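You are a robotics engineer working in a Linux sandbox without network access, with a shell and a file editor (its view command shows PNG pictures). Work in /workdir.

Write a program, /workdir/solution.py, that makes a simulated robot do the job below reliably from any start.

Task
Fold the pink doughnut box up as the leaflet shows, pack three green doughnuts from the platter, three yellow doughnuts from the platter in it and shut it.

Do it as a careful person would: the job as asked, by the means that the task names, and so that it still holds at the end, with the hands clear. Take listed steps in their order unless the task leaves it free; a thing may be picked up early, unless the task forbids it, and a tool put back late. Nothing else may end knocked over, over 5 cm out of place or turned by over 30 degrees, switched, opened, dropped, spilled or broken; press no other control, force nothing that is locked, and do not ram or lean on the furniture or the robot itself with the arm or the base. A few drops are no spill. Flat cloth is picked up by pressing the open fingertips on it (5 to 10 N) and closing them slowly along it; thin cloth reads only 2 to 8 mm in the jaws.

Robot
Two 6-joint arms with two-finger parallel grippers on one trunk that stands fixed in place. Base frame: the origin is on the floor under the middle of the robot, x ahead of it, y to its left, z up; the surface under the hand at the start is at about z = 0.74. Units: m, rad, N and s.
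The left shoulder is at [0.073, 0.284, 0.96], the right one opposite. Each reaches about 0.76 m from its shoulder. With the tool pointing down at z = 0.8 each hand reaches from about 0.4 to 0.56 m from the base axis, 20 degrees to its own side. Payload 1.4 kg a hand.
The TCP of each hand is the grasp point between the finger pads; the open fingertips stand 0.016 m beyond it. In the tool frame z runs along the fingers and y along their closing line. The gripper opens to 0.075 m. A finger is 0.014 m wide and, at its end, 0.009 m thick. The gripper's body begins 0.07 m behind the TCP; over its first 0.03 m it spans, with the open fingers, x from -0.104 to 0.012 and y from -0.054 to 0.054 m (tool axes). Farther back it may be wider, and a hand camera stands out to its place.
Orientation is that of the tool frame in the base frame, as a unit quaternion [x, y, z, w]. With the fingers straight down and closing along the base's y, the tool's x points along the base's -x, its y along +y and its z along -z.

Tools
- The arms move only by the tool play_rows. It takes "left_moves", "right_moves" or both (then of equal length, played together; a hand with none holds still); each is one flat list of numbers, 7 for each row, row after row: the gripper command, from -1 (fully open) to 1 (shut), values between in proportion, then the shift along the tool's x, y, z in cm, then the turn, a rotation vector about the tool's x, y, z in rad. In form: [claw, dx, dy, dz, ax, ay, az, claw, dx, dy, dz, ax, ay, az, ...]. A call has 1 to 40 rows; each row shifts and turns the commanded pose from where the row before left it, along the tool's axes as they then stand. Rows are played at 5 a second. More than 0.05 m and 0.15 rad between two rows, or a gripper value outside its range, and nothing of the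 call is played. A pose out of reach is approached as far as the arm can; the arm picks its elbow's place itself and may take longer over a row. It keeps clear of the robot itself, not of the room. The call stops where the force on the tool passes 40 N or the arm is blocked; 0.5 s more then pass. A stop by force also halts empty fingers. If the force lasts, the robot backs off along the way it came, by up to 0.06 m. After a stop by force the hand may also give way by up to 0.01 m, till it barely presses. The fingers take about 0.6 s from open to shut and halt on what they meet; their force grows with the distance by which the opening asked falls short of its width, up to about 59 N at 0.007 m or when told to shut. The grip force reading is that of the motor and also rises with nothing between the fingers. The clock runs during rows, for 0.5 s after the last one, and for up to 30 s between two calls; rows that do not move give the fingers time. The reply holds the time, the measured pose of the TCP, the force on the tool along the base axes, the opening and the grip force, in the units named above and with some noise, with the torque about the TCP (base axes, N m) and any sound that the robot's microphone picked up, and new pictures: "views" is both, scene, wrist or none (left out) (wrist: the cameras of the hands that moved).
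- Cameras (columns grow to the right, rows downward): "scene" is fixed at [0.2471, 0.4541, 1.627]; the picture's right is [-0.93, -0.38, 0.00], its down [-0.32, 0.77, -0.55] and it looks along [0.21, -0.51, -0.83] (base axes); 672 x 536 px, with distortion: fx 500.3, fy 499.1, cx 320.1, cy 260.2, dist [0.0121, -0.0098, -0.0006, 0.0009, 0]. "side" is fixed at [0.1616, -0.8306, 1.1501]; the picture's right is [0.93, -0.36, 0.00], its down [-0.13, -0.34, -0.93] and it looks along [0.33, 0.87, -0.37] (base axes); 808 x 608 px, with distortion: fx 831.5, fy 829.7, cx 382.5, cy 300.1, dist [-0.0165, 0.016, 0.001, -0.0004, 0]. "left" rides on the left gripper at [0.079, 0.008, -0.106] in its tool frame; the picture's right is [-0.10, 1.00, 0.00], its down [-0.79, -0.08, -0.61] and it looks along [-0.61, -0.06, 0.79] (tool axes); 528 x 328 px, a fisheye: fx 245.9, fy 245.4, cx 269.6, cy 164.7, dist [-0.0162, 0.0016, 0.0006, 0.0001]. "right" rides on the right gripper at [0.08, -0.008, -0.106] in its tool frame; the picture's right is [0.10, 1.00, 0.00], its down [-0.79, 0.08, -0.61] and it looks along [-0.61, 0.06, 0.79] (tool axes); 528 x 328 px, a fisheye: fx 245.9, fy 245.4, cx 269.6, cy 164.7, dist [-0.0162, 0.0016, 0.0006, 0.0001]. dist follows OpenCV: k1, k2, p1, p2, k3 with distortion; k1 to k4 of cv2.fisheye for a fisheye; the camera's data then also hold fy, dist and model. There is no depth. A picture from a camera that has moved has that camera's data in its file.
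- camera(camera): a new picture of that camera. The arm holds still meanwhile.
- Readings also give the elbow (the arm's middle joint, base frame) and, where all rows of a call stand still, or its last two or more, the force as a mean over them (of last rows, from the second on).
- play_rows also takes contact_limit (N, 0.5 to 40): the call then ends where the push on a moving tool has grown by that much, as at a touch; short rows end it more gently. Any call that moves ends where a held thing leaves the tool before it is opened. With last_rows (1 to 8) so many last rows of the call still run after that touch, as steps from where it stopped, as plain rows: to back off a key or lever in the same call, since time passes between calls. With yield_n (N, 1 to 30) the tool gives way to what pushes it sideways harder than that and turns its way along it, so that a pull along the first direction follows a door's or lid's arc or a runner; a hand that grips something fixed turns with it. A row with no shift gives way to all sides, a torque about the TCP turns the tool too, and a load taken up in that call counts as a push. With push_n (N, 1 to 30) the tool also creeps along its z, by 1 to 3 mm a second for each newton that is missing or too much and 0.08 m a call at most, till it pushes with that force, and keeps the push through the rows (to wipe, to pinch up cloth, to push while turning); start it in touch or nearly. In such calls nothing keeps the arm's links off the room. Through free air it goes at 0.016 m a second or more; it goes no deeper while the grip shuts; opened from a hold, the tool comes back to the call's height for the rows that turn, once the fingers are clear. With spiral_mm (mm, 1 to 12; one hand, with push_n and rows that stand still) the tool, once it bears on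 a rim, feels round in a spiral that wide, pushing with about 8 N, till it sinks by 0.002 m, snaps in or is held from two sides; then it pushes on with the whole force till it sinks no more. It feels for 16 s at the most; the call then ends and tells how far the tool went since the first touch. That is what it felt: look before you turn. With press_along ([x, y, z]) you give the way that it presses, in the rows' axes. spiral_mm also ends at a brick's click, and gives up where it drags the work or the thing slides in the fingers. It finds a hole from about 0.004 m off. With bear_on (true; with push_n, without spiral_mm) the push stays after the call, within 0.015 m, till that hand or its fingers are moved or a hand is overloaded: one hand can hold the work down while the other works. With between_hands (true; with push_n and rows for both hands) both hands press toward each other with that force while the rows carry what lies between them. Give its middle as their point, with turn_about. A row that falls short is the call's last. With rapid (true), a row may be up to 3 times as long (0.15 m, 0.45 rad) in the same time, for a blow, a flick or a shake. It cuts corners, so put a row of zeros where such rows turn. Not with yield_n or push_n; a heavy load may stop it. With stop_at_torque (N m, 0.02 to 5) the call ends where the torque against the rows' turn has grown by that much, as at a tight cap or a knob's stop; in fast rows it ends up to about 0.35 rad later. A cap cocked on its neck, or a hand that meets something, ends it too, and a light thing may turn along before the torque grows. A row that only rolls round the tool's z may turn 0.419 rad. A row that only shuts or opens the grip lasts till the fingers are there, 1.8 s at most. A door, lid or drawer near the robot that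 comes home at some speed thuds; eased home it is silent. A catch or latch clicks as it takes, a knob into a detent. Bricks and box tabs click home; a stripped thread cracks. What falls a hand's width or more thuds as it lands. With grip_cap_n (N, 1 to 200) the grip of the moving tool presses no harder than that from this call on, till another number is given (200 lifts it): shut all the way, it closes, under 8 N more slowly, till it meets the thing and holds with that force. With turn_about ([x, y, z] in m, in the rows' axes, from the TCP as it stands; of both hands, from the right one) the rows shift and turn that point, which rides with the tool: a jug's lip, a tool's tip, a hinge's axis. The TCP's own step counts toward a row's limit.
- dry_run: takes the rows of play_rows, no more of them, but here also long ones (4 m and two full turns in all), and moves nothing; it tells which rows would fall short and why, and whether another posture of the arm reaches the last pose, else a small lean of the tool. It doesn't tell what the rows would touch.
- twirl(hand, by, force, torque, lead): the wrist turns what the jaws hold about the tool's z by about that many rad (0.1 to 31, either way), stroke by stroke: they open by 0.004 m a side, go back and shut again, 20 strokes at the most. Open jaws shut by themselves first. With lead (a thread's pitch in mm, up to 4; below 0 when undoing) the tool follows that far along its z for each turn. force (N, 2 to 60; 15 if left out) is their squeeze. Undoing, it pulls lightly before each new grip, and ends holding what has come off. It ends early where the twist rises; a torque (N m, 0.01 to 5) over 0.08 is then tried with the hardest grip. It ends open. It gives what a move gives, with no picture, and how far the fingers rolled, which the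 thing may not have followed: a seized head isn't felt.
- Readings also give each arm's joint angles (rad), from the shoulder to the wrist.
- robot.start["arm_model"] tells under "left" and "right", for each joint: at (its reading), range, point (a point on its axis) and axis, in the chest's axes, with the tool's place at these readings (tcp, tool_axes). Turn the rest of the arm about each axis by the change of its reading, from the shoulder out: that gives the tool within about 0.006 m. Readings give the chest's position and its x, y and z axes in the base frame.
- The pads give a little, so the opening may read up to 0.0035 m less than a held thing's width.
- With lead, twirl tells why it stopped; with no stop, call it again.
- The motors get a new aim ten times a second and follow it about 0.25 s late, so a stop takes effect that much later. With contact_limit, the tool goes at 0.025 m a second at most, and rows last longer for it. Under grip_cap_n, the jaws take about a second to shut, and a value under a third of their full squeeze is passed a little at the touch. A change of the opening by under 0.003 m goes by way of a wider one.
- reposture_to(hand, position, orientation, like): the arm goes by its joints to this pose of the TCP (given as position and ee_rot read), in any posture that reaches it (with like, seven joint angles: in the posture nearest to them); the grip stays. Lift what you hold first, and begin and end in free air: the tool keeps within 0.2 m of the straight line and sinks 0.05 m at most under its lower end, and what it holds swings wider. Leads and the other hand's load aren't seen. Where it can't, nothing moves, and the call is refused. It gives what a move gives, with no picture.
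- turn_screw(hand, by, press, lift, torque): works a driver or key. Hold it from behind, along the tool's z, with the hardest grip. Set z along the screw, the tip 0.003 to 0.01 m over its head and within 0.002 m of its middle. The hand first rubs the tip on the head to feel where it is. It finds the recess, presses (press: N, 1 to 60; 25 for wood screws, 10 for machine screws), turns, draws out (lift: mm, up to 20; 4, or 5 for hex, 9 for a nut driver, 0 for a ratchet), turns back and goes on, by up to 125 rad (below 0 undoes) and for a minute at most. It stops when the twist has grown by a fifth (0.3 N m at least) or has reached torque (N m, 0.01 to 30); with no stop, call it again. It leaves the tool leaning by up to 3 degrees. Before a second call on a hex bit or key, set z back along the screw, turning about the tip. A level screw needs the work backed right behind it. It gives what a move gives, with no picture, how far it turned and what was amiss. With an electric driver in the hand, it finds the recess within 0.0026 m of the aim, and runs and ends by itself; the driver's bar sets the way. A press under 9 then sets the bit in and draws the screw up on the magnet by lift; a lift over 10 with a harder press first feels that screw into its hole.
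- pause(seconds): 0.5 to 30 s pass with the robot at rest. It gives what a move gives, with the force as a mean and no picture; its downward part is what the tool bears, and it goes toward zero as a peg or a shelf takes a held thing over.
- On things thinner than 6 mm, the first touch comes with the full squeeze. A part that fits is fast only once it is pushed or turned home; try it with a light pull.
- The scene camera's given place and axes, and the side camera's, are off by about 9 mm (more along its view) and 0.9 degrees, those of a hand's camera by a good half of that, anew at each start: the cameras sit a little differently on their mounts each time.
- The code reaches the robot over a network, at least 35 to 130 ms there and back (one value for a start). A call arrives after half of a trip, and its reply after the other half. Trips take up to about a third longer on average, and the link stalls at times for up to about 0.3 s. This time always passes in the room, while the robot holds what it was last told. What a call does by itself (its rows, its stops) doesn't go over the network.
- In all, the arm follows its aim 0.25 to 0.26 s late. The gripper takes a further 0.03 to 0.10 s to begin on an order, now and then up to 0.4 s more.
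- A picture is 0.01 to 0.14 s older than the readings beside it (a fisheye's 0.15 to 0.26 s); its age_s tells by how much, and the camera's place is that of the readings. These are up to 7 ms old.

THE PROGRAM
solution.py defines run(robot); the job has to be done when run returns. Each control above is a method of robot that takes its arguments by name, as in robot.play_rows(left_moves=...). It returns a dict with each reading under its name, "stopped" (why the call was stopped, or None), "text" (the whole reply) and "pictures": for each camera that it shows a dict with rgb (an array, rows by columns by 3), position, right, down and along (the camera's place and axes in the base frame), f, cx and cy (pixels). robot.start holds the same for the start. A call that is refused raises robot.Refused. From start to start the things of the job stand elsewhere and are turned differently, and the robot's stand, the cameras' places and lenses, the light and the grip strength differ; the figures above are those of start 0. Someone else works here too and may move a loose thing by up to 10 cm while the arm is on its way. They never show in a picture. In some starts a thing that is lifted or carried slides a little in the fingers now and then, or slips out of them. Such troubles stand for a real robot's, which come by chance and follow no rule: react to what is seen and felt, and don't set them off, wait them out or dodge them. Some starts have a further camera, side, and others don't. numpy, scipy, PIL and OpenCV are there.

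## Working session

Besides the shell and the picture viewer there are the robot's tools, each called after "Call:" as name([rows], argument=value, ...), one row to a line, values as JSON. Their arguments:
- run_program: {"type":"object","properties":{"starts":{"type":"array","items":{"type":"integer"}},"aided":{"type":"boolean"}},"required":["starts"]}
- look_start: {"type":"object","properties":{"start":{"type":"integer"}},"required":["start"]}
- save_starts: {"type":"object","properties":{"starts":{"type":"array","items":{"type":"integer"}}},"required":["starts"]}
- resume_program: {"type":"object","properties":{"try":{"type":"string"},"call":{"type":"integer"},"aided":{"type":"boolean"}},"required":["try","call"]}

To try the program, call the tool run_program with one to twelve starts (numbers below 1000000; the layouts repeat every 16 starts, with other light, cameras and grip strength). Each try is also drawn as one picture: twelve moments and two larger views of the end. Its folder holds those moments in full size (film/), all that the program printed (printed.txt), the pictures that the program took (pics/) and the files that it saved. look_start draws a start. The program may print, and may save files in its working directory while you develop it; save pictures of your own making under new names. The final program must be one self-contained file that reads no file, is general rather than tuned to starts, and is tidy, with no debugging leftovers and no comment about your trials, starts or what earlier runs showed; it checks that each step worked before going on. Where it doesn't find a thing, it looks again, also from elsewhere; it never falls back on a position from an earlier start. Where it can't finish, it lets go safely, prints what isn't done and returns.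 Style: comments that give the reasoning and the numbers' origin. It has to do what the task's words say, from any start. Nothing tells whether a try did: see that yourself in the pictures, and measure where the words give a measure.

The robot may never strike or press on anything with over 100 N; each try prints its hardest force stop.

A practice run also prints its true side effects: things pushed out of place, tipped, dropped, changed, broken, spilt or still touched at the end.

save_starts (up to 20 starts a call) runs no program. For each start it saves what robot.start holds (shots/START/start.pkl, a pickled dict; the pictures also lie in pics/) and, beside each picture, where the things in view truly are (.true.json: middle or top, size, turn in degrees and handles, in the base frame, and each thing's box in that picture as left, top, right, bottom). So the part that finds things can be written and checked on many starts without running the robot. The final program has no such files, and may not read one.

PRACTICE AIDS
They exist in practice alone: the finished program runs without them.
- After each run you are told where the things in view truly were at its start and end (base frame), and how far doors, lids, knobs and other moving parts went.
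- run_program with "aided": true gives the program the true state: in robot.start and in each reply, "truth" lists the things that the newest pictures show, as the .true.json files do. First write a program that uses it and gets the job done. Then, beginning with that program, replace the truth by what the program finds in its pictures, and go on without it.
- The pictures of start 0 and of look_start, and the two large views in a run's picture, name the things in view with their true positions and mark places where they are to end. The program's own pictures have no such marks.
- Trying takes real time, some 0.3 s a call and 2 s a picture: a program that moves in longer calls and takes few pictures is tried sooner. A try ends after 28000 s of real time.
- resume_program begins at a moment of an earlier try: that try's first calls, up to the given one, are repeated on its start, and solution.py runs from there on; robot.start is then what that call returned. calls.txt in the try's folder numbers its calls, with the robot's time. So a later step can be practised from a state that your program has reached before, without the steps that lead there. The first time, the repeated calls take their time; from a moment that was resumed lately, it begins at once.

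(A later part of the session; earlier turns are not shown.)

```bash
cd /workdir; cat src/a_geom.py src/b_box.py src/d_arm.py src/e_rig.py src/f_fold.py
```

```text
import cv2
import numpy as np
from scipy.ndimage import map_coordinates
from scipy.spatial.transform import Rotation

TABLE = 0.74  # height of the table top, as given; refined when the arms are calibrated
UP = np.array([0.0, 0.0, 1.0])


class Failed(Exception):
    """A step could not be done; the text says which."""


# ----------------------------------------------------------------------------- geometry

def rot(v):
    return cv2.Rodrigues(np.asarray(v, float))[0]


def rotvec(R):
    return cv2.Rodrigues(np.ascontiguousarray(R))[0].ravel()


def pose(p=(0, 0, 0), R=np.eye(3)):
    T = np.eye(4)
    T[:3, :3], T[:3, 3] = R, p
    return T


def inv(T):
    return pose(-T[:3, :3].T @ T[:3, 3], T[:3, :3].T)


def nudge(x):
    """Pose from a shift and a rotation vector."""
    return pose(x[:3], rot(x[3:6]))


def on_table(x, y, yaw, z=0.0):
    return pose((x, y, z), rot((0, 0, yaw)))


def apply(T, P):
    return np.asarray(P, float) @ T[:3, :3].T + T[:3, 3]


def unit(v):
    return v / (np.linalg.norm(v, axis=-1, keepdims=True) + 1e-12)


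def turn_about(point, axis, angle):
    R = rot(np.asarray(axis) * angle)
    return pose(point - R @ point, R)


def blend(A, B, t):
    R = A[:3, :3] @ rot(t * rotvec(A[:3, :3].T @ B[:3, :3]))
    return pose(A[:3, 3] + t * (B[:3, 3] - A[:3, 3]), R)


def hand_down(yaw=0.0, lean=0.0, towards=0.0):
    """Fingers down, turned by yaw, then pointing `lean` off the vertical to the heading `towards` (degrees).
    At yaw 0 the hand camera looks along +x and the jaws close along y."""
    yaw, lean, towards = np.radians([yaw, lean, towards])
    return rot(lean * np.array([np.sin(towards), -np.cos(towards), 0])) @ rot((0, 0, yaw)) @ np.diag([-1.0, 1, -1])


def placed(p, R, point=(0, 0, 0.015)):
    """Tool pose that puts `point` of the tool (by default the fingertips' middle) at p."""
    return pose(np.asarray(p, float) - R @ np.asarray(point, float), R)


def jacobian(f, x, step=1e-5):
    r = f(x)
    return r, np.array([(f(x + step * e) - r) / step for e in np.eye(len(x))]).T


# ----------------------------------------------------------------------------- the box
# Box frame: origin on the table under the middle of the bottom, y towards the lid, x to the far side.
# All sizes were measured on pictures of the flat blank. The card is 3 mm thick and hinges at half of that.

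CARD = 0.003


def mirrored(half):
    return half + [(-x, y) for x, y in half[::-1]]


def panel_table():
    """name: (parent, a point of the hinge, direction from the hinge out along the panel, outline)."""
    table = {
        "bottom": (None, (0, 0), (0, 1), mirrored([(0.109, -0.082), (0.109, 0.081)])),
        "front wall": ("bottom", (0, -0.082), (0, -1), mirrored([(0.108, -0.131), (0.108, -0.082)])),
        "wall top": ("front wall", (0, -0.131), (0, -1), mirrored([(0.106, -0.138), (0.107, -0.131)])),
        "inner wall": ("wall top", (0, -0.138), (0, -1), mirrored([(0.1032, -0.1832), (0.106, -0.138)])),
        "back wall": ("bottom", (0, 0.081), (0, 1), mirrored([(0.108, 0.081), (0.108, 0.131)])),
        "lid": ("back wall", (0, 0.131), (0, 1), mirrored([(0.104, 0.131), (0.104, 0.283)])),
        "lid flap": ("lid", (0, 0.283), (0, 1), mirrored([(0.1003, 0.283), (0.0879, 0.3255)])),
    }
    ear = [(0.110, 0.079), (0.155, 0.079), (0.155, 0.1178), (0.1455, 0.1364), (0.110, 0.1364)]
    wing = [(0.104, 0.133), (0.1161, 0.1404), (0.127, 0.1515), (0.1367, 0.1657), (0.1453, 0.1833),
            (0.1453, 0.2622), (0.104, 0.2787)]
    side = [(0.109, -0.078), (0.1577, -0.078), (0.1577, 0.078), (0.109, 0.078)]
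    for name, sx in (("far", 1), ("near", -1)):
        table[name + " side"] = ("bottom", (sx * 0.109, 0), (sx, 0), [(sx * x, y) for x, y in side[::sx]])
        table[name + " wing"] = ("lid", (sx * 0.104, 0.22), (sx, 0), [(sx * x, y) for x, y in wing[::sx]])
        for end, sy in (("front", -1), ("back", 1)):
            table[f"{name} {end} ear"] = (name + " side", (sx * 0.132, sy * 0.079), (0, sy),
                                          [(sx * x, sy * y) for x, y in ear[::sx * sy]])
    return table


class Panel:
    def __init__(self, parent, hinge, out, outline):
        self.parent = parent
        self.hinge = np.array([*hinge, CARD / 2])
        self.out = np.array([*out, 0.0])
        self.axis = np.cross(self.out, UP)  # a positive turn about it raises the panel
        self.outline = np.array([(x, y, CARD / 2) for x, y in outline])  # anticlockwise
        self.normals = unit(np.cross(np.roll(self.outline, -1, 0) - self.outline, UP))
        self.length = ((self.outline - self.hinge) @ self.out).max()
        # Points for the edge search, every 6 mm, leaving out the corners.
        points, normals = [], []
        for a, b, n in zip(self.outline, np.roll(self.outline, -1, 0), self.normals):
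            size = np.linalg.norm(b - a)
            count = int((size - 0.006) / 0.006)
            for k in range(count):
                points.append(a + (b - a) * (0.003 + (k + 0.5) / count * (size - 0.006)) / size)
                normals.append(n)
        self.points, self.point_normals = np.array(points), np.array(normals)


PANELS = {name: Panel(*entry) for name, entry in panel_table().items()}
HINGES = [name for name in PANELS if name != "bottom"]


class Box:
    """What is known of the box: its place on the table and each crease's angle (degrees, 0 = flat)."""

    def __init__(self, place, z=TABLE):
        self.place = np.array(place, float)  # x, y, yaw
        self.z = z
        self.angle = dict.fromkeys(HINGES, 0.0)

    def copy(self):
        twin = Box(self.place, self.z)
        twin.angle = dict(self.angle)
        return twin

    @property
    def T(self):
        return on_table(*self.place, self.z)

    def frames(self):
        """For each panel the pose that carries its points from the flat blank to the world."""
        frames = {"bottom": self.T}
        for name in HINGES:
            p = PANELS[name]
            frames[name] = frames[p.parent] @ turn_about(p.hinge, p.axis, np.radians(self.angle[name]))
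        return frames


def first_hit(frames, eye, rays):
    """Distance along each ray to the nearest panel (inf if none) and that panel's index."""
    best, which = np.full(len(rays), np.inf), np.full(len(rays), -1)
    for k, (name, p) in enumerate(PANELS.items()):
        back = inv(frames[name])
        o, d = apply(back, eye), rays @ back[:3, :3].T
        t = (CARD / 2 - o[2]) / np.where(np.abs(d[:, 2]) < 1e-9, 1e-9, d[:, 2])
        inside = ((o + t[:, None] * d) @ p.normals.T - (p.outline * p.normals).sum(1)).max(1) < 0.0005
        hit = inside & (t > 0) & (t < best)
        best[hit], which[hit] = t[hit], k
    return best, which


# ----------------------------------------------------------------------------- the arms

JOINTS = [0, 1, 3, 4, 5, 6]  # the third reading is a dummy
# N m per rad of lag, and the lag (rad) that dry friction leaves, both measured by pressing on the table.
STIFFNESS = np.array([80.0, 80, 80, 10, 10, 10])
FRICTION = np.array([0.004, 0.013, 0.011, 0.008, 0.007, 0.006])
OPEN = 0.075
# What calibration may find, as typical value and spread: 6 zero offsets of the joints (rad),
# their give under load (rad per N m), and shift and turn of the camera on its mount.
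TYPICAL = np.r_[np.zeros(6), 0, 0.0015, 0.0005, 0.005, 0.005, 0, np.zeros(6)]
SPREAD = np.r_[[0.04] * 6, 1e-5, 0.0006, 0.0006, 0.003, 0.003, 1e-5, [0.004] * 3, [0.006] * 3]


class Step:
    """A pose for the tool, with the opening to ask for and a force (N) to exert at a point, in the world's axes."""

    def __init__(self, T, width=None, force=(0, 0, 0), point=None):
        self.T, self.width = T, width
        force = np.asarray(force, float)
        lever = np.zeros(3) if point is None else point - T[:3, 3]
        self.wrench = np.r_[force, np.cross(lever, force)]


class Arm:
    def __init__(self, hand, start):
        self.hand = hand
        model, chest = start["arm_model"][hand], np.array(start["chest position"])
        self.zero, self.range = np.array(model["at"])[JOINTS], np.array(model["range"])[JOINTS]
        self.points, self.axes = np.array(model["point"])[JOINTS] + chest, unit(np.array(model["axis"])[JOINTS])
        U, _, V = np.linalg.svd(np.array(model["tool_axes"]).T)
        self.home = pose(np.array(model["tcp"]) + chest, U @ V)
        self.mount = inv(self.home) @ View(start["pictures"][hand]).T
        self.fitted = TYPICAL.copy()
        self.asked, self.adrift = OPEN, False
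        self.read(start)
        self.restart()

    def read(self, reply):
        self.q = np.array(reply[self.hand + "_joint angles"])[JOINTS]
        self.width, self.squeeze = reply[self.hand + "_grip_width"], reply[self.hand + "_grasp_force"]

    def restart(self):
        """After a stop the robot commands the pose that the arm has."""
        self.aim, self.command = self.q.copy(), self.q.copy()
        self.lead, self.wrench = np.zeros(6), np.zeros(6)

    def chain(self, q):
        """Tool pose, and a point and the axis of each joint, as the motors reckon them."""
        T, points, axes = np.eye(4), np.empty((6, 3)), np.empty((6, 3))
        for i in range(6):
            points[i], axes[i] = T[:3, :3] @ self.points[i] + T[:3, 3], T[:3, :3] @ self.axes[i]
            T = T @ turn_about(self.points[i], self.axes[i], q[i] - self.zero[i])
        return T @ self.home, points, axes

    def torques(self, q, wrench):
        T, points, axes = self.chain(q)
        return np.cross(axes, T[:3, 3] - points) @ wrench[:3] + axes @ wrench[3:]

    def weight(self, q):
        """Gravity's torque on the joints, from rough masses of the links (kg)."""
        T, P, A = self.chain(q)
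        centres = np.array([(P[1] + P[2]) / 2, (P[2] + P[3]) / 2, (P[3] + P[4]) / 2, P[5], P[5] + 0.05 * T[:3, 2]])
        masses = np.triu(np.ones((6, 5)), -1) * [1.2, 1.0, 0.45, 0.4, 0.7]
        moments = masses @ centres - masses.sum(1)[:, None] * P
        return -9.81 * (moments[:, 1] * A[:, 0] - moments[:, 0] * A[:, 1])

    def error(self, q, wrench=np.zeros(6), fitted=None):
        """What the joints' true angles differ by from their readings."""
        fitted = self.fitted if fitted is None else fitted
        return fitted[:6] + fitted[6:12] * (self.weight(q) - self.torques(q, wrench))

    def pose(self, q=None):
        """Where the tool truly is now, or would be at the readings q."""
        q = self.q if q is None else q
        return self.chain(q + self.error(q, self.wrench))[0]

    def camera(self, q):
        return self.pose(q) @ self.mount @ nudge(self.fitted[12:])

    def solve(self, T, q=None, wrench=np.zeros(6)):
        """Readings at which the tool truly has the pose T, and the miss (m) left by the joints' limits."""
        q = self.guess(T) if q is None else q
        low, high = self.range[:, 0] + 0.02, self.range[:, 1] - 0.02
        for i in range(25):
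            if i < 3 or i % 4 == 0:
                error = self.error(q, wrench)
            now, points, axes = self.chain(q + error)
            miss = np.r_[T[:3, 3] - now[:3, 3], 0.2 * rotvec(T[:3, :3] @ now[:3, :3].T)]
            if np.linalg.norm(miss) < 5e-5:
                break
            J = np.r_[np.cross(axes, now[:3, 3] - points).T, 0.2 * axes.T]
            change = np.linalg.solve(J.T @ J + 1e-4 * np.eye(6), J.T @ miss)
            J[:, ((q <= low) & (change < 0)) | ((q >= high) & (change > 0))] = 0
            change = np.linalg.solve(J.T @ J + 1e-4 * np.eye(6), J.T @ miss)
            q = np.clip(q + change * min(1, 0.4 / (np.abs(change).max() + 1e-9)), low, high)
        return q, np.linalg.norm(miss)

    def guess(self, T):
        """An elbow-up posture that faces the pose, to start the solver from."""
        heading = np.arctan2(*(T[:3, 3] - 0.15 * T[:3, 2] - self.points[0])[1::-1])
        q = np.array([-heading, 0.7, 1.2, 1.1, np.pi / 2, 0.0])
        level = self.chain(q)[0]
        q[5] = np.clip(np.arctan2(level[:3, 1] @ T[:3, 0], level[:3, 0] @ T[:3, 0]) * (self.axes[5] @ self.home[:3, 2]),
                       *self.range[5])
        return q

    def row(self, q, wrench):
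        """The row that leads the joints to q. They are springs with friction, so the command runs ahead."""
        self.lead = np.clip(self.lead + 3 * (q - self.aim), -FRICTION, FRICTION)
        command = q + self.lead + self.torques(q, wrench) / STIFFNESS
        command = np.clip(command, self.range[:, 0] + 0.004, self.range[:, 1] - 0.004)
        rows, before = [], self.chain(self.command)[0]
        after = self.chain(command)[0]
        change = inv(before) @ after
        count = int(max(np.linalg.norm(change[:3, 3]) / 0.049, np.linalg.norm(rotvec(change[:3, :3])) / 0.148)) + 1
        for k in range(count):
            change = inv(blend(before, after, k / count)) @ blend(before, after, (k + 1) / count)
            rows.append([1 - 2 * self.asked / OPEN, *(100 * change[:3, 3]), *rotvec(change[:3, :3])])
        self.aim, self.command, self.wrench = q, command, wrench
        return rows

    def rows_to(self, q):
        """Rows for a move through free air, straight in the joints, so that none meets its limit."""
        begin, A, B = self.aim, self.chain(self.aim)[0], self.chain(q)[0]
        count = int(max(np.linalg.norm(A[:3, 3] - B[:3, 3]) / 0.035, np.linalg.norm(rotvec(A[:3, :3].T @ B[:3, :3])) / 0.12,
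                        np.abs(q - begin).max() / 0.14)) + 1
        return [r for k in range(count) for r in self.row(begin + (q - begin) * (k + 1) / count, np.zeros(6))]

    def rows_along(self, steps, pace):
        """Rows through the steps in straight lines, `pace` metres a row."""
        rows, A = [], self.pose(self.aim)
        for step in steps:
            before = self.wrench
            count = int(max(np.linalg.norm(step.T[:3, 3] - A[:3, 3]) / pace, np.linalg.norm(step.wrench - before) / 5,
                            np.linalg.norm(rotvec(A[:3, :3].T @ step.T[:3, :3])) / 0.12)) + 1
            # The opening changes in one go, since a change under 3 mm would loosen the jaws on the way.
            if step.width is not None:
                self.asked = float(np.clip(step.width, 0, OPEN))
            for k in range(1, count + 1):
                wrench = before + (step.wrench - before) * k / count
                rows += self.row(self.solve(blend(A, step.T, k / count), self.aim, wrench)[0], wrench)
            A = step.T
        return rows

    def force(self):
        """Force on the fingertips, reckoned from how far the joints lag behind their command."""
        T, points, axes = self.chain(self.q)
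        doubt = np.array([0.5, 1.2, 1.2, 0.08, 0.08, 0.07])  # N m of friction
        J = np.cross(axes, apply(T, (0, 0, 0.015)) - points)
        return np.linalg.lstsq(J / doubt[:, None], (self.q - self.command) * STIFFNESS / doubt, rcond=None)[0]


# ----------------------------------------------------------------------------- the robot as a whole

class Rig:
    """Both arms with their cameras, and what is known of the box."""

    def __init__(self, robot):
        self.robot, self.reply = robot, robot.start
        self.left, self.right = Arm("left", robot.start), Arm("right", robot.start)
        self.box = None

    def send(self, rows, rest=1, picture=False, **options):
        """Play rows (per arm), then stand still for `rest` rows. True if all of them were played."""
        count = max(len(r) for r in rows.values()) + rest
        for arm, own in rows.items():
            own += [[1 - 2 * arm.asked / OPEN] + [0] * 6] * (count - len(own))
        for first in range(0, count, 40):
            moves = {arm.hand + "_moves": [float(x) for row in own[first:first + 40] for x in row] for arm, own in rows.items()}
            self.reply = self.robot.play_rows(**moves, views="wrist" if picture and first + 40 >= count else "none", **options)
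            self.left.read(self.reply)
            self.right.read(self.reply)
            if self.reply["stopped"] or "as far as the arm can" in self.reply["text"]:
                for arm in rows:
                    arm.restart()
                    arm.adrift = True
                return False
        return True

    def resync(self, arm):
        """Rows are relative, and a stop leaves the command known only roughly: in free air, name it outright."""
        if arm.adrift:
            T = arm.chain(arm.command)[0]
            try:
                self.reply = self.robot.reposture_to(hand=arm.hand, position=T[:3, 3].tolist(), like=np.insert(arm.q, 2, 0).tolist(),
                                                     orientation=Rotation.from_matrix(T[:3, :3]).as_quat().tolist())
            except self.robot.Refused:
                return
            arm.read(self.reply)
            arm.aim, arm.lead, arm.adrift = arm.q.copy(), np.zeros(6), False

    def move(self, arm, steps, pace=0.02, **options):
        return self.send({arm: arm.rows_along(steps, pace)}, **options)

    def swing(self, arm, *postures, **options):
        return self.send({arm: [row for q in postures for row in arm.rows_to(q)]}, **options)

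    def view(self, arm):
        """A hand camera's picture, with the camera where calibration puts it."""
        pictures = self.reply.get("pictures") or {}
        if arm.hand not in pictures:
            pictures = self.robot.camera(camera=arm.hand)["pictures"]
        view = View(pictures[arm.hand])
        view.T, view.arm, view.q, view.width = arm.camera(arm.q), arm, arm.q.copy(), arm.width
        return view

    # ---- calibration

    def calibrate(self):
        """Find the blank and use it as a target: its outline tells where a hand camera truly is."""
        left, right = self.left, self.right
        self.park = {left: left.solve(placed((0.27, 0.30, 0.94), hand_down(0)))[0],
                     right: right.solve(placed((0.27, -0.32, 0.94), hand_down(0)))[0]}
        self.send({arm: arm.rows_to(q) for arm, q in self.park.items()})
        self.sightings = []
        for y in (0.2, 0.35, 0.05):
            self.swing(left, left.solve(placed((0.27, y, 0.95), hand_down(0)))[0], rest=2, picture=True)
            view = self.view(left)
            place, match = find_blank(view)
            if match > 0.4:
                self.box = Box(place)
                if self.sight(view, (30, 20, 12, 8, 5, 3, 3)):
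                    break
        else:
            raise Failed("the flat box was not found")
        # Heading of the camera, distance and height of the fingertips from the spot looked at, lean and its heading.
        for arm, plan in ((left, ((60, 0.10, 0.15, 20, 120), (100, 0.12, 0.10, 0, 0), (10, 0.05, 0.08, 30, 0),
                                  (-50, 0.10, 0.14, 25, -120), (-85, 0.14, 0.10, 0, 0), (-20, -0.03, 0.12, 10, 30))),
                          (right, ((70, 0.27, 0.17, 5, 40), (110, 0.20, 0.10, 30, 130), (50, 0.20, 0.12, 30, 10),
                                   (90, 0.16, 0.08, 10, 50)))):
            for heading, distance, height, lean, towards in plan:
                spot = apply(self.box.T, (0, 0.06 if arm is left else 0, height))
                p = spot - distance * np.array([np.cos(np.radians(heading)), np.sin(np.radians(heading)), 0])
                offset = p[:2] - arm.points[0, :2]
                p[:2] = arm.points[0, :2] + unit(offset) * np.clip(np.linalg.norm(offset), 0.24, 0.46)
                p[0] = np.clip(p[0], 0.27, self.box.place[0] + 0.06)
                self.swing(arm, arm.solve(placed(p, hand_down(heading, lean, towards)))[0], rest=2, picture=True)
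                self.sight(self.view(arm), (30, 20, 12, 8, 5, 3, 3))
            self.swing(arm, self.park[arm])

    def sight(self, view, reaches):
        """Add a picture of the flat blank to the calibration and fit that anew."""
        T, doubt, share = locate_camera(view, self.box, reaches)
        if share < 0.6:
            place, match = find_blank(view, self.box.z)
            trial = Box(place, self.box.z)
            T, doubt, share = locate_camera(view, trial, reaches)
            T = self.box.T @ inv(trial.T) @ T
        if share < 0.6:
            return False
        arm = view.arm
        tips = np.array([(0.0059, side * (view.width / 2 + 0.0016), 0.0149) for side in (-1, 1)])  # their visible ends
        seen = view.fingertips(view.project(tips, arm.mount))
        # The arm model itself is good to about a millimetre and 0.2 degrees.
        weight = np.linalg.cholesky(np.linalg.inv(doubt + np.diag([0.0007] * 3 + [0.003] * 3) ** 2)).T
        self.sightings.append((view, inv(self.box.T) @ T, weight, arm.weight(view.q), tips, seen))
        arms = (self.left, self.right)

        def misfit(x):
            fitted = {a: TYPICAL + SPREAD * x[4 + 18 * k:22 + 18 * k] for k, a in enumerate(arms)}
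            blank, out = on_table(*x[:3], TABLE + 0.003 * x[3]), [x[3:]]
            for v, measured, w, load, ends, pixels in self.sightings:
                f = fitted[v.arm]
                mount = v.arm.mount @ nudge(f[12:])
                off = inv(blank @ measured) @ v.arm.chain(v.q + f[:6] + f[6:12] * load)[0] @ mount
                out += [w @ np.r_[off[:3, 3], rotvec(off[:3, :3])], np.nan_to_num(v.project(ends, mount) - pixels).ravel() / 0.7]
            return np.concatenate(out)

        x = np.r_[self.box.place, (self.box.z - TABLE) / 0.003, np.concatenate([(a.fitted - TYPICAL) / SPREAD for a in arms])]
        for softness in (100, 10, 3, 2):
            r, J = jacobian(misfit, x)
            w = 1 / (1 + (r / softness) ** 2)
            x = x - np.linalg.solve(J.T @ (J * w[:, None]), J.T @ (w * r))
        self.box.place, self.box.z = x[:3], TABLE + 0.003 * x[3]
        for k, a in enumerate(arms):
            a.fitted = TYPICAL + SPREAD * x[4 + 18 * k:22 + 18 * k]
        self.residual = misfit(x)[37:].reshape(-1, 10)
        return True


# ----------------------------------------------------------------------------- folding a flap that lies on the table

class Crease:
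    """A hinge as seen along its axis, at one spot: `out` points along the unfolded panel, `up` to where it folds."""

    def __init__(self, box, name, along=0.0, side=1):
        panel = PANELS[name]
        frame = box.frames()[panel.parent]
        self.name, self.length, self.side = name, panel.length, side
        self.origin = apply(frame, panel.hinge + along * panel.axis)
        self.out, self.up, self.axis = (frame[:3, :3] @ v for v in (panel.out, UP, panel.axis))

    def point(self, out, up):
        return self.origin + out * self.out + up * self.up

    def turned(self, angle, along, off=0.0):
        """The point of the panel, folded by `angle`, that lies `along` from the hinge and `off` over its middle."""
        c, s = np.cos(np.radians(angle)), np.sin(np.radians(angle))
        return self.point(along * c - off * s, along * s + off * c)

    def hand(self, roll):
        """Jaws across the hinge; a positive roll raises the outer finger. `side` tells which finger that is."""
        y = self.side * self.out
        return rot(np.radians(roll) * self.axis) @ np.array([np.cross(y, -self.up), y, -self.up]).T

    def by_inner(self, p, roll, width):
        return placed(p, self.hand(roll), (0, -self.side * width / 2, 0.015))

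    def by_outer(self, p, roll, width, depth=0.0):
        return placed(p, self.hand(roll), (0, self.side * width / 2, 0.015 - depth))
```

```bash
cd /workdir; cat exp/common.py exp/x.py dev/dbg.py
```

```text
def start_no(): return int(os.getcwd().split('start')[-1])
def look(g,arm,free={},quiet=False):
    v=g.view(arm);t=truth(g);b0=g.box.copy()
    for n in b0.angle:
        if n in t: b0.angle[n]=t[n]
    b,sh,d=track([v],b0,free,(20,12,7,4,3))
    if sh<0.3 or not quiet: print('  look',f'{sh:.2f}',mm(apply(inv(g.box.T),b.T[:3,3])[:2]),f'{np.degrees(b.place[2]-g.box.place[2]):.0f}',' '.join(f'{ini(n)}={b.angle[n]:.0f}+-{d[n]:.0f}({t.get(n)})' for n in free))
    if sh>0.45: g.box=b
    if 'box' in t:
        tp=np.r_[t['box'][0][:2],np.radians(t['box'][1])]
        if not hasattr(g,'bias'): g.bias=g.box.place-tp
        if np.linalg.norm(b0.place[:2]-tp[:2]-g.bias[:2])>0.07: raise Failed('box ran away')
        if np.linalg.norm((g.box.place-tp-g.bias)[:2])>0.008 or abs((g.box.place-tp-g.bias)[2])>0.04: print('  OFF TRUTH',mm(g.box.place-tp-g.bias));g.box.place=tp+g.bias
    for n in b0.angle:
        if n in t: g.box.angle[n]=t[n]
def best(arm,options,make):
    out=[]
    for o in options:
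        q=None;m=0;marg=9
        for st in make(*o):
            q,e=arm.solve(st.T,q,st.wrench);m=max(m,e);c=q+arm.torques(q,st.wrench)/STIFFNESS;marg=min(marg,(c-arm.range[:,0]).min(),(arm.range[:,1]-c).min())
        out.append((m*100-min(marg,0.25),o,m,marg))
    out.sort(key=lambda x:x[0]);return out[0]
def goto(g,arm,T,width=None,top=0.11,**k):
    g.resync(arm)
    if width is not None: arm.asked=width
    A=arm.pose(arm.aim);top=g.box.z+top;qs=[]
    far=np.linalg.norm(A[:2,3]-T[:2,3])>0.03 or np.linalg.norm(rotvec(A[:3,:3].T@T[:3,:3]))>0.5
    if far and A[2,3]<top-0.01: B=A.copy();B[2,3]=top;qs.append(arm.solve(B,arm.aim)[0])
    q=arm.solve(T)[0]
    if far and T[2,3]<top-0.01: B=T.copy();B[2,3]=top;qs.append(arm.solve(B,q)[0])
    return g.swing(arm,*qs,q,**k)
def note(arm): return f' [w{arm.width*1e3:.0f} g{arm.squeeze:.0f} F{arm.force()[2]:.0f}]'
def tip(arm): return apply(arm.pose(),(0,0,0.015))
def sn(a): return np.sin(np.radians(a))
def cs(a): return np.cos(np.radians(a))
def slide(g,arm,xy,F=6):
    def mk(yaw):
        R=hand_down(np.degrees(g.box.place[2])+yaw);p=apply(g.box.T,(0,0,CARD));d=np.r_[np.array(xy)-g.box.place[:2],0];pull=unit(d)*0.35*(F+0.6)
        return [Step(placed(p+0.07*UP,R),0.06),Step(placed(p+0.008*UP,R)),Step(placed(p,R),None,-F*UP,p),Step(placed(p,R),None,pull-F*UP,p),Step(placed(p+d,R),None,pull-F*UP,p+d),Step(placed(p+d,R),None,-F*UP,p+d),Step(placed(p+d+0.004*UP,R)),Step(placed(p+d+0.07*UP,R))]
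    S=mk(*best(arm,[(0,),(90,),(-90,)],mk)[1])
    goto(g,arm,S[0].T,0.06,rest=0);g.move(arm,S[1:],pace=0.012,rest=2,picture=True);g.box.place[:2]=xy;look(g,arm)
def CR(box,name,al,sd):
    if name!='inner wall': return Crease(box,name,al,sd)
    c=Crease(box,'wall top',al,sd);c.length=0.052;return c
def ang(g,name): return g.box.angle[name]+(g.box.angle['wall top'] if name=='inner wall' else 0)
def pinch_steps(c,th0,top,d0,N=18,pitch=9,M=0.4,push=3,L=None,over=0,a0=-2.5):
    L=L or c.length;hc=L*sn(th0);Lc=L*cs(th0)
    def S(d,a,w,F,ask,at,push=0,z=0):
        p=c.point(-d,CARD/2+z+max(0,0.007*sn(a)));T=c.by_inner(p,a,w)
        T=turn_about(p,T[:3,1],np.radians(pitch))@T;T[2,3]+=0.007*abs(sn(pitch))
        return Step(T,ask,-F*c.up-push*c.out,p+at*c.out)
    w0=min(OPEN,d0+Lc+over+0.008);w=d0+Lc-0.002
    pre=[S(d0,a0,w0,0,w0,0,z=0.06),S(d0,a0,w0,0,w0,0,z=0.008),S(d0,a0,w0,3,w0,w0/2),S(d0,a0,w0,8,w0,w0/2)]
    grab=[S(d0,a0,w0,F,w0,w0/2) for F in((N+8)/2,N-2,N)]+[S(w-Lc,a0,w,N,0,0.4*w)]
    roll=[]
    for t in np.arange(th0+4,top+1,4):
        w-=0.0005;ez=L*sn(t)-CARD;D=np.hypot(w,hc);d=np.sqrt(D*D-ez*ez)-L*cs(t);a=np.degrees(np.arcsin(ez/D)-np.arctan2(hc,w))
        F=N*np.interp(t,(24,44),(1,0.85))
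        roll.append(S(d,a,w,F,0,-0.004-min(1,(t-th0)/15)*M/F*np.interp(t,(24,44),(1,0.6)),push*cs(a)**4*np.interp(t,(24,44),(1,0))))
    wo=min(OPEN,w+0.02)
    off=[S(d,a,wo,4,wo,0),S(d,a*0.7,wo,0,wo,0,z=0.02),S(d+0.02,0,wo,0,wo,0,z=0.07)]
    return pre,grab,roll,off
def pinch(g,arm,name,top=44,along=0,peek=False,th0=None,caps=(11,18),**k):
    th0=max(0,ang(g,name)) if th0 is None else th0;d0=min(0.021,0.069-k.get('over',0)-(k.get('L') or CR(g.box,name,0,1).length)*cs(th0))
    sc,o,m,marg=best(arm,[(along*sd,sd) for sd in(1,-1)],lambda al,sd:(lambda P:[P[0][-1],P[2][-1]])(pinch_steps(CR(g.box,name,al,sd),th0,top,d0,**k)))
    if m>0.01: raise Failed(f'pinch {name} out of reach {m}')
    goto(g,arm,pinch_steps(CR(g.box,name,*o),th0,top,d0,**k)[0][0].T,OPEN,rest=2,picture=True);look(g,arm,quiet=True)
    c=CR(g.box,name,*o);pre,grab,roll,off=pinch_steps(c,th0,top,d0,**k)
    ok=g.move(arm,pre[:2],rest=0) and g.move(arm,pre[2:],pace=0.005,rest=0)
    e=tip(arm)-apply(pre[-1].T,(0,0,0.015));c.origin+=e-(e@c.out)*c.out
    pre,grab,roll,off=pinch_steps(c,th0,top,d0-e@c.out,**k);s=f'pinch {ini(name)} {o[1]} m{marg:.1f} e{e@c.out*1e3:.0f}'
    ok=ok and g.move(arm,grab,rest=2,grip_cap_n=caps[0]);s+=note(arm)
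    ok=ok and g.move(arm,roll[:1],rest=0) and g.move(arm,roll[1:],rest=8,grip_cap_n=caps[1],picture=peek);s+=note(arm)
    if peek: log(g,'top',arm)
    g.move(arm,off,rest=2,picture=True,grip_cap_n=200);look(g,arm,{name:10},quiet=True);print(s,'' if ok else 'STOP','=>',ang(g,name))
def wof(th,a,so): return (CARD+so*cs(th-a))/sn(th-a)
def thof(w,a,so): return a+np.degrees(np.arctan2(so,w)+np.arcsin(min(1,CARD/np.hypot(w,so))))
def kept(top): return 0.645*(top-14.5)
def twist_steps(box,name,side,top,F=8,reach=0.038,depth=0.023,inside=0.055,lean=80,off=np.eye(4)):
    p=PANELS[name];th0=box.angle[name];b=box.copy();sx=np.sign(p.hinge[0]);sy=p.out[1]
    def S(th,s,ask,F=0,up=0,inside=inside):
        b.angle[name]=th;b.angle[p.parent]=s;fr=b.frames()[name]
        at=apply(fr,(sx*(0.155-depth+up),sy*(0.079+reach),CARD/2));z=-sx*fr[:3,0];y=side*fr[:3,2]
        return Step(placed(at,np.array([np.cross(y,z),y,z]).T)@off,ask,-F*UP,apply(b.T,(sx*0.106,sy*(0.079-inside),0)))
    s0=box.angle[p.parent];s1=lean
    pre=[S(th0,s0,0.035,up=depth+0.035),S(th0,s0,0.035)]
    go=[S(th0,s1,0,F/2),S(th0,s1,0,F)]+[S(t,s1,0,F) for t in np.linspace(th0,top,24)[1:]]
    t1=0.66*(top-14.5)+2;off=[S(t1+(top-t1)*f,s1,0,F*(0.3+0.5*f),inside=inside*f*f) for f in np.linspace(1,0,10)[1:]]+[S(t1,s0,0),S(t1,s0,0.025),S(t1,s0,0.025,up=depth+0.04)]
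    return pre,go,off
def twist(g,arm,name,top=138,hold=3,peek=False,**k):
    for lean in(79,82,85) if 'far' in name else (83,):
        k['lean']=lean;sc,o,m,marg=best(arm,[(1,),(-1,)],lambda sd:(lambda P:[P[0][-1],P[1][6],P[1][12],P[1][18],P[1][-1]])(twist_steps(g.box,name,sd,top,**k)))
        if marg>0.06: break
    if m>0.005: raise Failed(f'twist {name} out of reach {m}')
    pre,go,off=twist_steps(g.box,name,*o,top,**k);goto(g,arm,pre[0].T,pre[0].width,rest=2,picture=True);look(g,arm,quiet=True)
    pre,go,off=twist_steps(g.box,name,*o,top,**k);ok=g.move(arm,pre+[Step(pre[-1].T,0)],pace=0.012,rest=3)
    e=(inv(pre[-1].T)@arm.pose())[:3,3];e[1]=0;pre,go,off=twist_steps(g.box,name,*o,top,off=pose(e*[0,0,1]),**k)
    ok=ok and g.move(arm,go,rest=hold*5,picture=peek);s=f'twist {ini(name)} {o[0]} l{lean} m{marg:.1f} e{mm(e)}'+note(arm)
    if peek and 'box' in truth(g): t=truth(g);s+=f" top{t.get(name)} y{t['box'][1]-np.degrees(g.box.place[2]):.0f}"
    g.move(arm,off,rest=2,picture=True);g.box.angle[name]=kept(top);p0=g.box.place.copy();look(g,arm,{name:10},quiet=True);print(s,'' if ok else 'STOP','=>',g.box.angle[name],'moved',mm(g.box.place-p0))
def crease(g,arm,name,top,**k):
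    for i in range(7):
        if g.box.angle[name]<15: pinch(g,arm,name)
        else:
            fold(g,arm,name,top,**k)
            if g.box.angle[name]>50: return
    raise Failed(name)

def pitched(T,p,pitch): return turn_about(p,T[:3,1],np.radians(pitch))@T
def coarse(steps):
    last=None
    for st in steps:
        if last is not None and abs(st.width-last)<0.0032 and st.width>0: st.width=last
        last=st.width
    return steps
def carry(g,arm,name,place,along=0):
    place=np.array(place,float);p0=g.box.place.copy();b=g.box.copy();th=b.angle[name]
    if np.linalg.norm(place[:2]-p0[:2])<0.008 and abs(place[2]-p0[2])<0.05: return
    def mk(sd):
        def S(t,ask,up=0,out=0):
            b.place=p0+t*(place-p0);c=Crease(b,name,along,sd);return Step(placed(c.point(out,c.length-0.022+up),c.hand(0)),ask)
        o=0.04*cs(th)
        return [S(0,0.04,0.06,o),S(0,0.04,0,o),S(0,0,0,o),S(0,0,0,o/2),S(0,0)]+[S(t,0,0.002) for t in np.linspace(0,1,5)]+[S(1,0),S(1,0.04,0,o/2),S(1,0.04,0,o),S(1,0.04,0.06,o)]
    sc,o,m,marg=best(arm,[(1,),(-1,)],lambda sd:mk(sd)[1::4])
    if m>0.005: raise Failed(f'carry out of reach {m}')
    S=mk(*o);goto(g,arm,S[0].T,0.04,rest=0);ok=g.move(arm,S[1:],pace=0.012,rest=2,picture=True);g.box.place=place;look(g,arm,quiet=True)
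    print('carry',mm(g.box.place-place),'' if ok else 'STOP')
def full(g,tag,*arms):
    keep=g.reply;t=list(keep.get('truth',[]))
    for cam in ('left','right'):
        if cam not in (keep.get('pictures') or {}): t+=g.robot.camera(camera=cam).get('truth',[])
    g.reply=dict(keep,truth=t);log(g,tag,*arms);g.reply=keep
def shifted(st,d):
    T=st.T.copy();T[:3,3]+=d;n=Step(T,st.width);n.wrench=st.wrench;return n
def fold_steps(c,th0,top,drag=np.zeros(3),rest=np.zeros(3),F=3.5,M=0.28):
    L=c.length;a=-3 if th0<30 else 0
    so=min(0.018,L*sn(th0)-(0 if th0<22 else 0.004))
    def S(th,a,w,F,ask,up=0,out=0,M=M):
        return Step(c.by_outer(c.turned(th,L,-CARD/2)+up*c.up+out*c.out,a,w,so),ask,-F*c.up,c.point(-M/max(F,1),0))
    w=min(0.062,wof(th0,a,so));wo=min(OPEN,w+0.016)
    pre=[S(th0,a,wo,0,wo,0.06,0.008),S(th0,a,wo,0,wo,0.004,0.008),S(th0,a,wo,F if th0<22 else 0,wo,0,0.008,M=0)]
    go=[]
    for x in np.linspace(w,CARD,max(1,int((w-CARD)/0.0033))+1):
        th=thof(x,a,so);go.append(S(th,a,x,F,max(0,x-min(0.007,0.55/np.hypot(x,so)/8400))))
    go[-1].width=0
    go+=[shifted(S(t,t-90,CARD,F,0,M=M+0.005*max(0,t-138)),drag*np.interp(t,(96,top-8),(0,1))) for t in np.linspace(90,top,2+int((top-90)/5))[1:]]
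    t1=kept(top)+2
    off=[shifted(S(t,t-90,CARD,F/2,0,M=0.1),rest+(drag-rest)*np.interp(t,(96,top-8),(0,1))) for t in np.linspace(top,max(t1,88),2+int((top-88)/6))[1:]]
    off+=[shifted(x,rest) for x in(S(t1,0,0.03,0,0.03,0.002,0.013),S(t1,0,0.03,0,0.03,0.07,0.013))]
    return pre,go,off
def fold(g,arm,name,top,along=0,hold=8,peek=False,to=None,**k):
    th0=ang(g,name);rest=np.zeros(3) if to is None else np.r_[np.array(to)-g.box.place[:2],0]
    for dx in np.arange(0,0.2,0.01):
        drag=np.array([-dx,0,0]);sc,o,m,marg=best(arm,[(along,sd) for sd in(1,-1)],lambda al,sd:(lambda P:[P[0][-1],P[1][-6],P[1][-3],P[1][-1]])(fold_steps(CR(g.box,name,al,sd),th0,top,drag,**k)))
        if m<0.001 and marg>0.05: break
    else: raise Failed(f'fold {name} out of reach {m}')
    pre,go,off=fold_steps(CR(g.box,name,*o),th0,top,drag,rest,**k)
    goto(g,arm,pre[0].T,pre[0].width,rest=1)
    ok=g.move(arm,pre[1:],pace=0.012,rest=0) and g.move(arm,go,rest=hold*5,picture=peek);s=f'fold {ini(name)} {o[1]} m{marg:.1f} d{dx*1e3:.0f} {th0:.0f}>{top}'+note(arm)
    if peek: log(g,'top',arm)
    g.move(arm,off,rest=2,picture=True);g.box.angle[name]=kept(top);g.box.place[:2]+=rest[:2];look(g,arm,{name:10},quiet=True);print(s,'' if ok else 'STOP','=>',ang(g,name))
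def pin(g,arm,xy,F=18,push=(0,0,0),lean=15):
    def mk(yaw):
        R=hand_down(np.degrees(g.box.place[2])+yaw,lean,np.degrees(g.box.place[2])-90);p=apply(g.box.T,(*xy,CARD+0.001+0.009*sn(lean)))
        return [Step(placed(p+0.09*UP,R),0),Step(placed(p+0.006*UP,R)),Step(placed(p,R),None,-6*UP,p),Step(placed(p,R),None,(4-F)*UP,p),Step(placed(p,R),None,-F*UP+g.box.T[:3,:3]@push,p)]
    S=mk(0);goto(g,arm,S[0].T,0,rest=0);g.move(arm,S[1:],pace=0.012,rest=0)
    return [S[2],S[1],S[0]]
def lift_steps(c,top,H=10,L=0.101):
    def S(t,H=0,V=0,out=0,up=0):
        lean=np.interp(t,(8,60),(-3,30));R=rot(-np.radians(lean)*c.axis)@np.array([-c.out,np.cross(-c.up,-c.out),-c.up]).T
        p=c.turned(t,L,-CARD/2)+out*c.out+up*c.up
        return Step(placed(p,R,(0.007,0,0.016-np.interp(t,(15,45),(0,0.008)))),0.012,-H*c.out-V*c.up,p)
    pre=[S(0,out=0.012,up=0.07),S(0,out=0.012,up=0.008),S(0,0,5,0.012),S(0,3,5),S(0,H+1,4),S(0,H,1)]
    go=[]
    for t in np.r_[np.arange(2,30,2),np.arange(30,top+1,5)]:
        M=0.38*min(1,t/14.5);h=np.interp(t,(15,35,65),(H,7,4.5));go.append(S(t,h,(h*L*sn(t)-M)/(L*cs(t)) if t<40 else 0))
    t1=kept(top);off=[S(t,h) for t,h in zip(np.linspace(top,t1,5),(3,2,1,0.5,0))]+[S(t1,out=0.02),S(t1,out=0.02,up=0.07)]
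    return pre,go,off
def lift(g,top=65,**k):
    arm=g.right;mk=lambda:lift_steps(Crease(g.box,'front wall'),top,**k)
    print('lift',best(arm,[()],lambda:mk()[1][::5])[2:])
    goto(g,arm,mk()[0][0].T,0.012,rest=2,picture=True);look(g,arm)
    free=pin(g,g.left,(0,0.04),push=(0,-3,0),lean=30);pre,go,off=mk()
    for tag,S in(('pre',pre[1:]),('a',go[:7]),('b',go[7:15]),('c',go[15:])):
        ok=g.move(arm,S,pace=0.012,rest=0 if tag!='c' else 10,picture=tag!='pre');log(g,tag,arm)
    g.move(arm,off,rest=2,picture=True);log(g,'end',arm);g.move(g.left,free);g.box.angle['front wall']=kept(top);look(g,arm,quiet=True)
def roll_steps(c,f0,pitch=0,M=0.38):
    W=0.056
    def S(p,a,w,ask,H=0,V=0,back=0):
        T=placed(p,c.hand(a),(0,-c.side*(w/2+0.0045),0.0115))
        return Step(pitched(T,p,pitch)@pose((0,0,-back)),ask,-H*c.out-V*c.up,p)
    def wall(f,w,H=0,gap=0,back=0):
        edge=c.turned(f,0.101,-CARD/2);return S(edge+(0.005+gap)*c.out-0.009*c.up,-22,w,w,H,0.3*H,back)
    pre=[wall(f0,0,gap=0.012,back=0.06),wall(f0,0,gap=0.012)]
    rise=[wall(f,0 if f<72 else W,np.interp(f,(f0,60,90),(0,4,4.5))) for f in np.linspace(f0,90,12)]
    over=[]
    for t in np.linspace(0,98,15):
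        p=c.point(0,0.049)+0.042*(-sn(t)*c.out+cs(t)*c.up)+0.0062*(cs(t)*c.out+sn(t)*c.up);phi=min(90,t+22);F=M/0.042/cs(phi-t)*np.interp(t,(0,25),(0.55,1))
        over.append(S(p,-22,W,W,F*cs(phi),F*sn(phi)))
    down=[]
    for i in np.linspace(15,85,12):
        p=c.point(-0.007,0.0485)+0.036*(-cs(i)*c.out-sn(i)*c.up)+0.0062*(-sn(i)*c.out+cs(i)*c.up);a=np.interp(i,(15,65),(-22,0))
        w=(0.0085+0.036*cs(i)+0.0062*sn(i))/cs(a)-0.0045+np.interp(i,(15,35),(0.007,-0.0005))
        down.append(S(p,a,w,w,0,np.interp(i,(15,30,85),(M/0.036,M/0.036,3))))
    shut=[S(p,0,0.01,0,0,4)]
    return pre,rise,over,coarse(down),shut,[S(p,0,0.01,0),S(p-0.008*c.out,0,0.026,0.06),S(p-0.008*c.out,0,0.026,0.06,back=0.1)]
def roll(g,along=0.0,**k):
    arm=g.right;f0=g.box.angle['front wall']
    sc,o,m,marg=best(arm,[(sd,p) for sd in(1,-1) for p in(0,10,-10)],lambda sd,p:(lambda P:[P[0][-1],P[1][-1],P[2][7],P[2][-1],P[3][5],P[3][-1]])(roll_steps(Crease(g.box,'front wall',along,sd),f0,p,**k)))
    print('roll',o,f'{m:.3f} {marg:.2f}')
    mk=lambda:roll_steps(Crease(g.box,'front wall',along,o[0]),f0,o[1],**k)
    free=pin(g,g.left,(0,0.2),push=(0,-3,0))
    goto(g,arm,mk()[0][0].T,0,top=0.14,rest=2,picture=True);look(g,arm)
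    pre,rise,over,down,shut,off=mk()
    for tag,S in(('rise',pre+rise),('o1',over[:7]),('o2',over[7:12]),('o3',over[12:]),('d1',down[:4]),('d2',down[4:8]),('d3',down[8:]),('shut',shut)):
        ok=g.move(arm,S,pace=0.012,rest=1 if tag!='shut' else 5,picture=True);full(g,tag,arm)
    g.move(arm,off,rest=2,picture=True);full(g,'end',arm);g.move(g.left,free)
def drive(robot,stages,state=None):
    if state is None: g=Rig(Spy(robot));g.calibrate()
    else:
        g=restore(Rig,robot,*state)
        if not MOCK:
            for a in(g.left,g.right): a.adrift=True;g.resync(a)
            t={}
            for cam in('scene','right','left'): g.reply=g.robot.camera(camera=cam);t.update(truth(g))
            if hasattr(g,'bias'): g.box.place=np.r_[t['box'][0][:2],np.radians(t['box'][1])]+g.bias
            g.box.angle.update({n:t[n] for n in g.box.angle if n in t});print('state',t['box'],{ini(n):round(a) for n,a in g.box.angle.items() if abs(a)>2})
    g.robot.g=g;g.last=dict(g.box.angle)
    try:
        for st in stages: st(g);save(g)
    except Failed as e: print('FAILED',e)
MOCK=False
A=(0.365,0.29,0);B=(0.405,0.28,0)
def s_far(g): slide(g,g.left,A[:2]);crease(g,g.left,'far side',152,peek=True);carry(g,g.left,'far side',A)
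def s_fear(g): twist(g,g.left,'far front ear',145,hold=5,peek=True);carry(g,g.left,'far side',B)
def s_near(g): crease(g,g.left,'near side',152,peek=True)
def s_near_ear(g): twist(g,g.left,'near front ear',145,hold=5,peek=True)
def s_lift(g): carry(g,g.left,'far side',(0.37,0.28,0));lift(g)
def s_carry(g): carry(g,g.left,'far side',(0.37,0.19,0))
def run(robot): drive(robot,[s_far,s_fear,s_near,s_near_ear,s_lift,s_carry,roll])
import pickle,os,time
np.set_printoptions(precision=3,suppress=True,linewidth=170)
NAMES={'left side':'near side','right side':'far side','left front ear':'near front ear','right front ear':'far front ear','left back ear':'near back ear','right back ear':'far back ear','left lid wing':'near wing','right lid wing':'far wing'}
def ini(n): return ''.join(w[0] for w in n.split()) if n!='lid' else 'lid'
def truth(g,reply=None):
    out={}
    for t in (reply or g.reply).get('truth',[]):
        n=t['name'].replace('pink doughnut box ','');n=NAMES.get(n,n)
        if 'now' in t: out[n]=t['now']
        if n=='pink doughnut box': out['box']=(t['centre'],t['yaw'],t['tilt'])
    return out
def mm(v): return str((np.array(v)*1e3).round().astype(int).tolist()).replace(' ','')
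def log(g,tag,*arms):
    o=f'{g.robot.n} {tag}';B=inv(g.box.T)
    for a in arms:
        T=B@a.pose();D=B@a.pose(a.aim);tip=apply(T,(0,0,0.015))
        o+=f" {a.hand[0]}{mm(tip)} e{mm(tip-apply(D,(0,0,0.015)))} r{mm(np.degrees(rotvec(T[:3,:3]@D[:3,:3].T))/1e3)} F{mm(B[:3,:3]@a.force()/1e3)} R{np.linalg.norm(g.reply.get(a.hand+'_contact_force',0)):.0f} w{a.width*1e3:.1f} g{a.squeeze:.0f}"
    t=truth(g)
    if 'box' in t: o+=f" box{mm(apply(B,t['box'][0]))}y{t['box'][1]-np.degrees(g.box.place[2]):.0f}t{t['box'][2]}"
    last=g.__dict__.setdefault('last',{})
    for k,v in t.items():
        if k!='box' and abs(v-last.get(k,0))>2.5: o+=f' {ini(k)}={v:.0f}';last[k]=v
    print(o)
class Spy:
    def __init__(s,robot,n=0): s.r=robot;s.n=n;s.start=robot.start;s.Refused=robot.Refused;s.g=None
    def __getattr__(s,k):
        f=getattr(s.r,k)
        def call(**kw):
            r=f(**kw);s.n+=1
            for l in r['text'].split('\n'):
                if l and not l.startswith(('stops so','clock','left_','right_','chest','head','left joints allow','right joints allow','camera','picture','taken')): print('  TXT',s.n,l[:170])
            return r
        return call
def save(g,name=None):
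    r=g.robot;g.robot=None;s=g.__dict__.pop('sightings',None);rep=g.reply;g.reply=None
    def plain(o): return {k:v for k,v in o.__dict__.items()}
    pickle.dump(dict(n=r.n,left=plain(g.left),right=plain(g.right),box=plain(g.box),park=(g.park[g.left],g.park[g.right]),rest={k:v for k,v in g.__dict__.items() if k not in('left','right','box','park','robot','reply') and isinstance(v,(int,float,str,np.ndarray,list,tuple,dict,type(None)))}),open(f'state{r.n}.pkl','wb'))
    g.robot=r;g.reply=rep
    if s is not None: g.sightings=s
    print('saved',r.n,name or '')
def restore(cls,robot,run,n):
    d=pickle.load(open(f'/workdir/runs/{run}/state{n}.pkl','rb'));g=cls.__new__(cls);g.__dict__.update(d['rest'])
    g.robot=Spy(robot,n);g.reply=robot.start
    for h in('left','right'):
        a=Arm.__new__(Arm);a.adrift=False;a.__dict__.update(d[h]);setattr(g,h,a)
        if robot.start.get(h+'_joint angles'): a.read(robot.start)
    g.box=Box.__new__(Box);g.box.__dict__.update(d['box']);g.park={g.left:d['park'][0],g.right:d['park'][1]}
    return g
```

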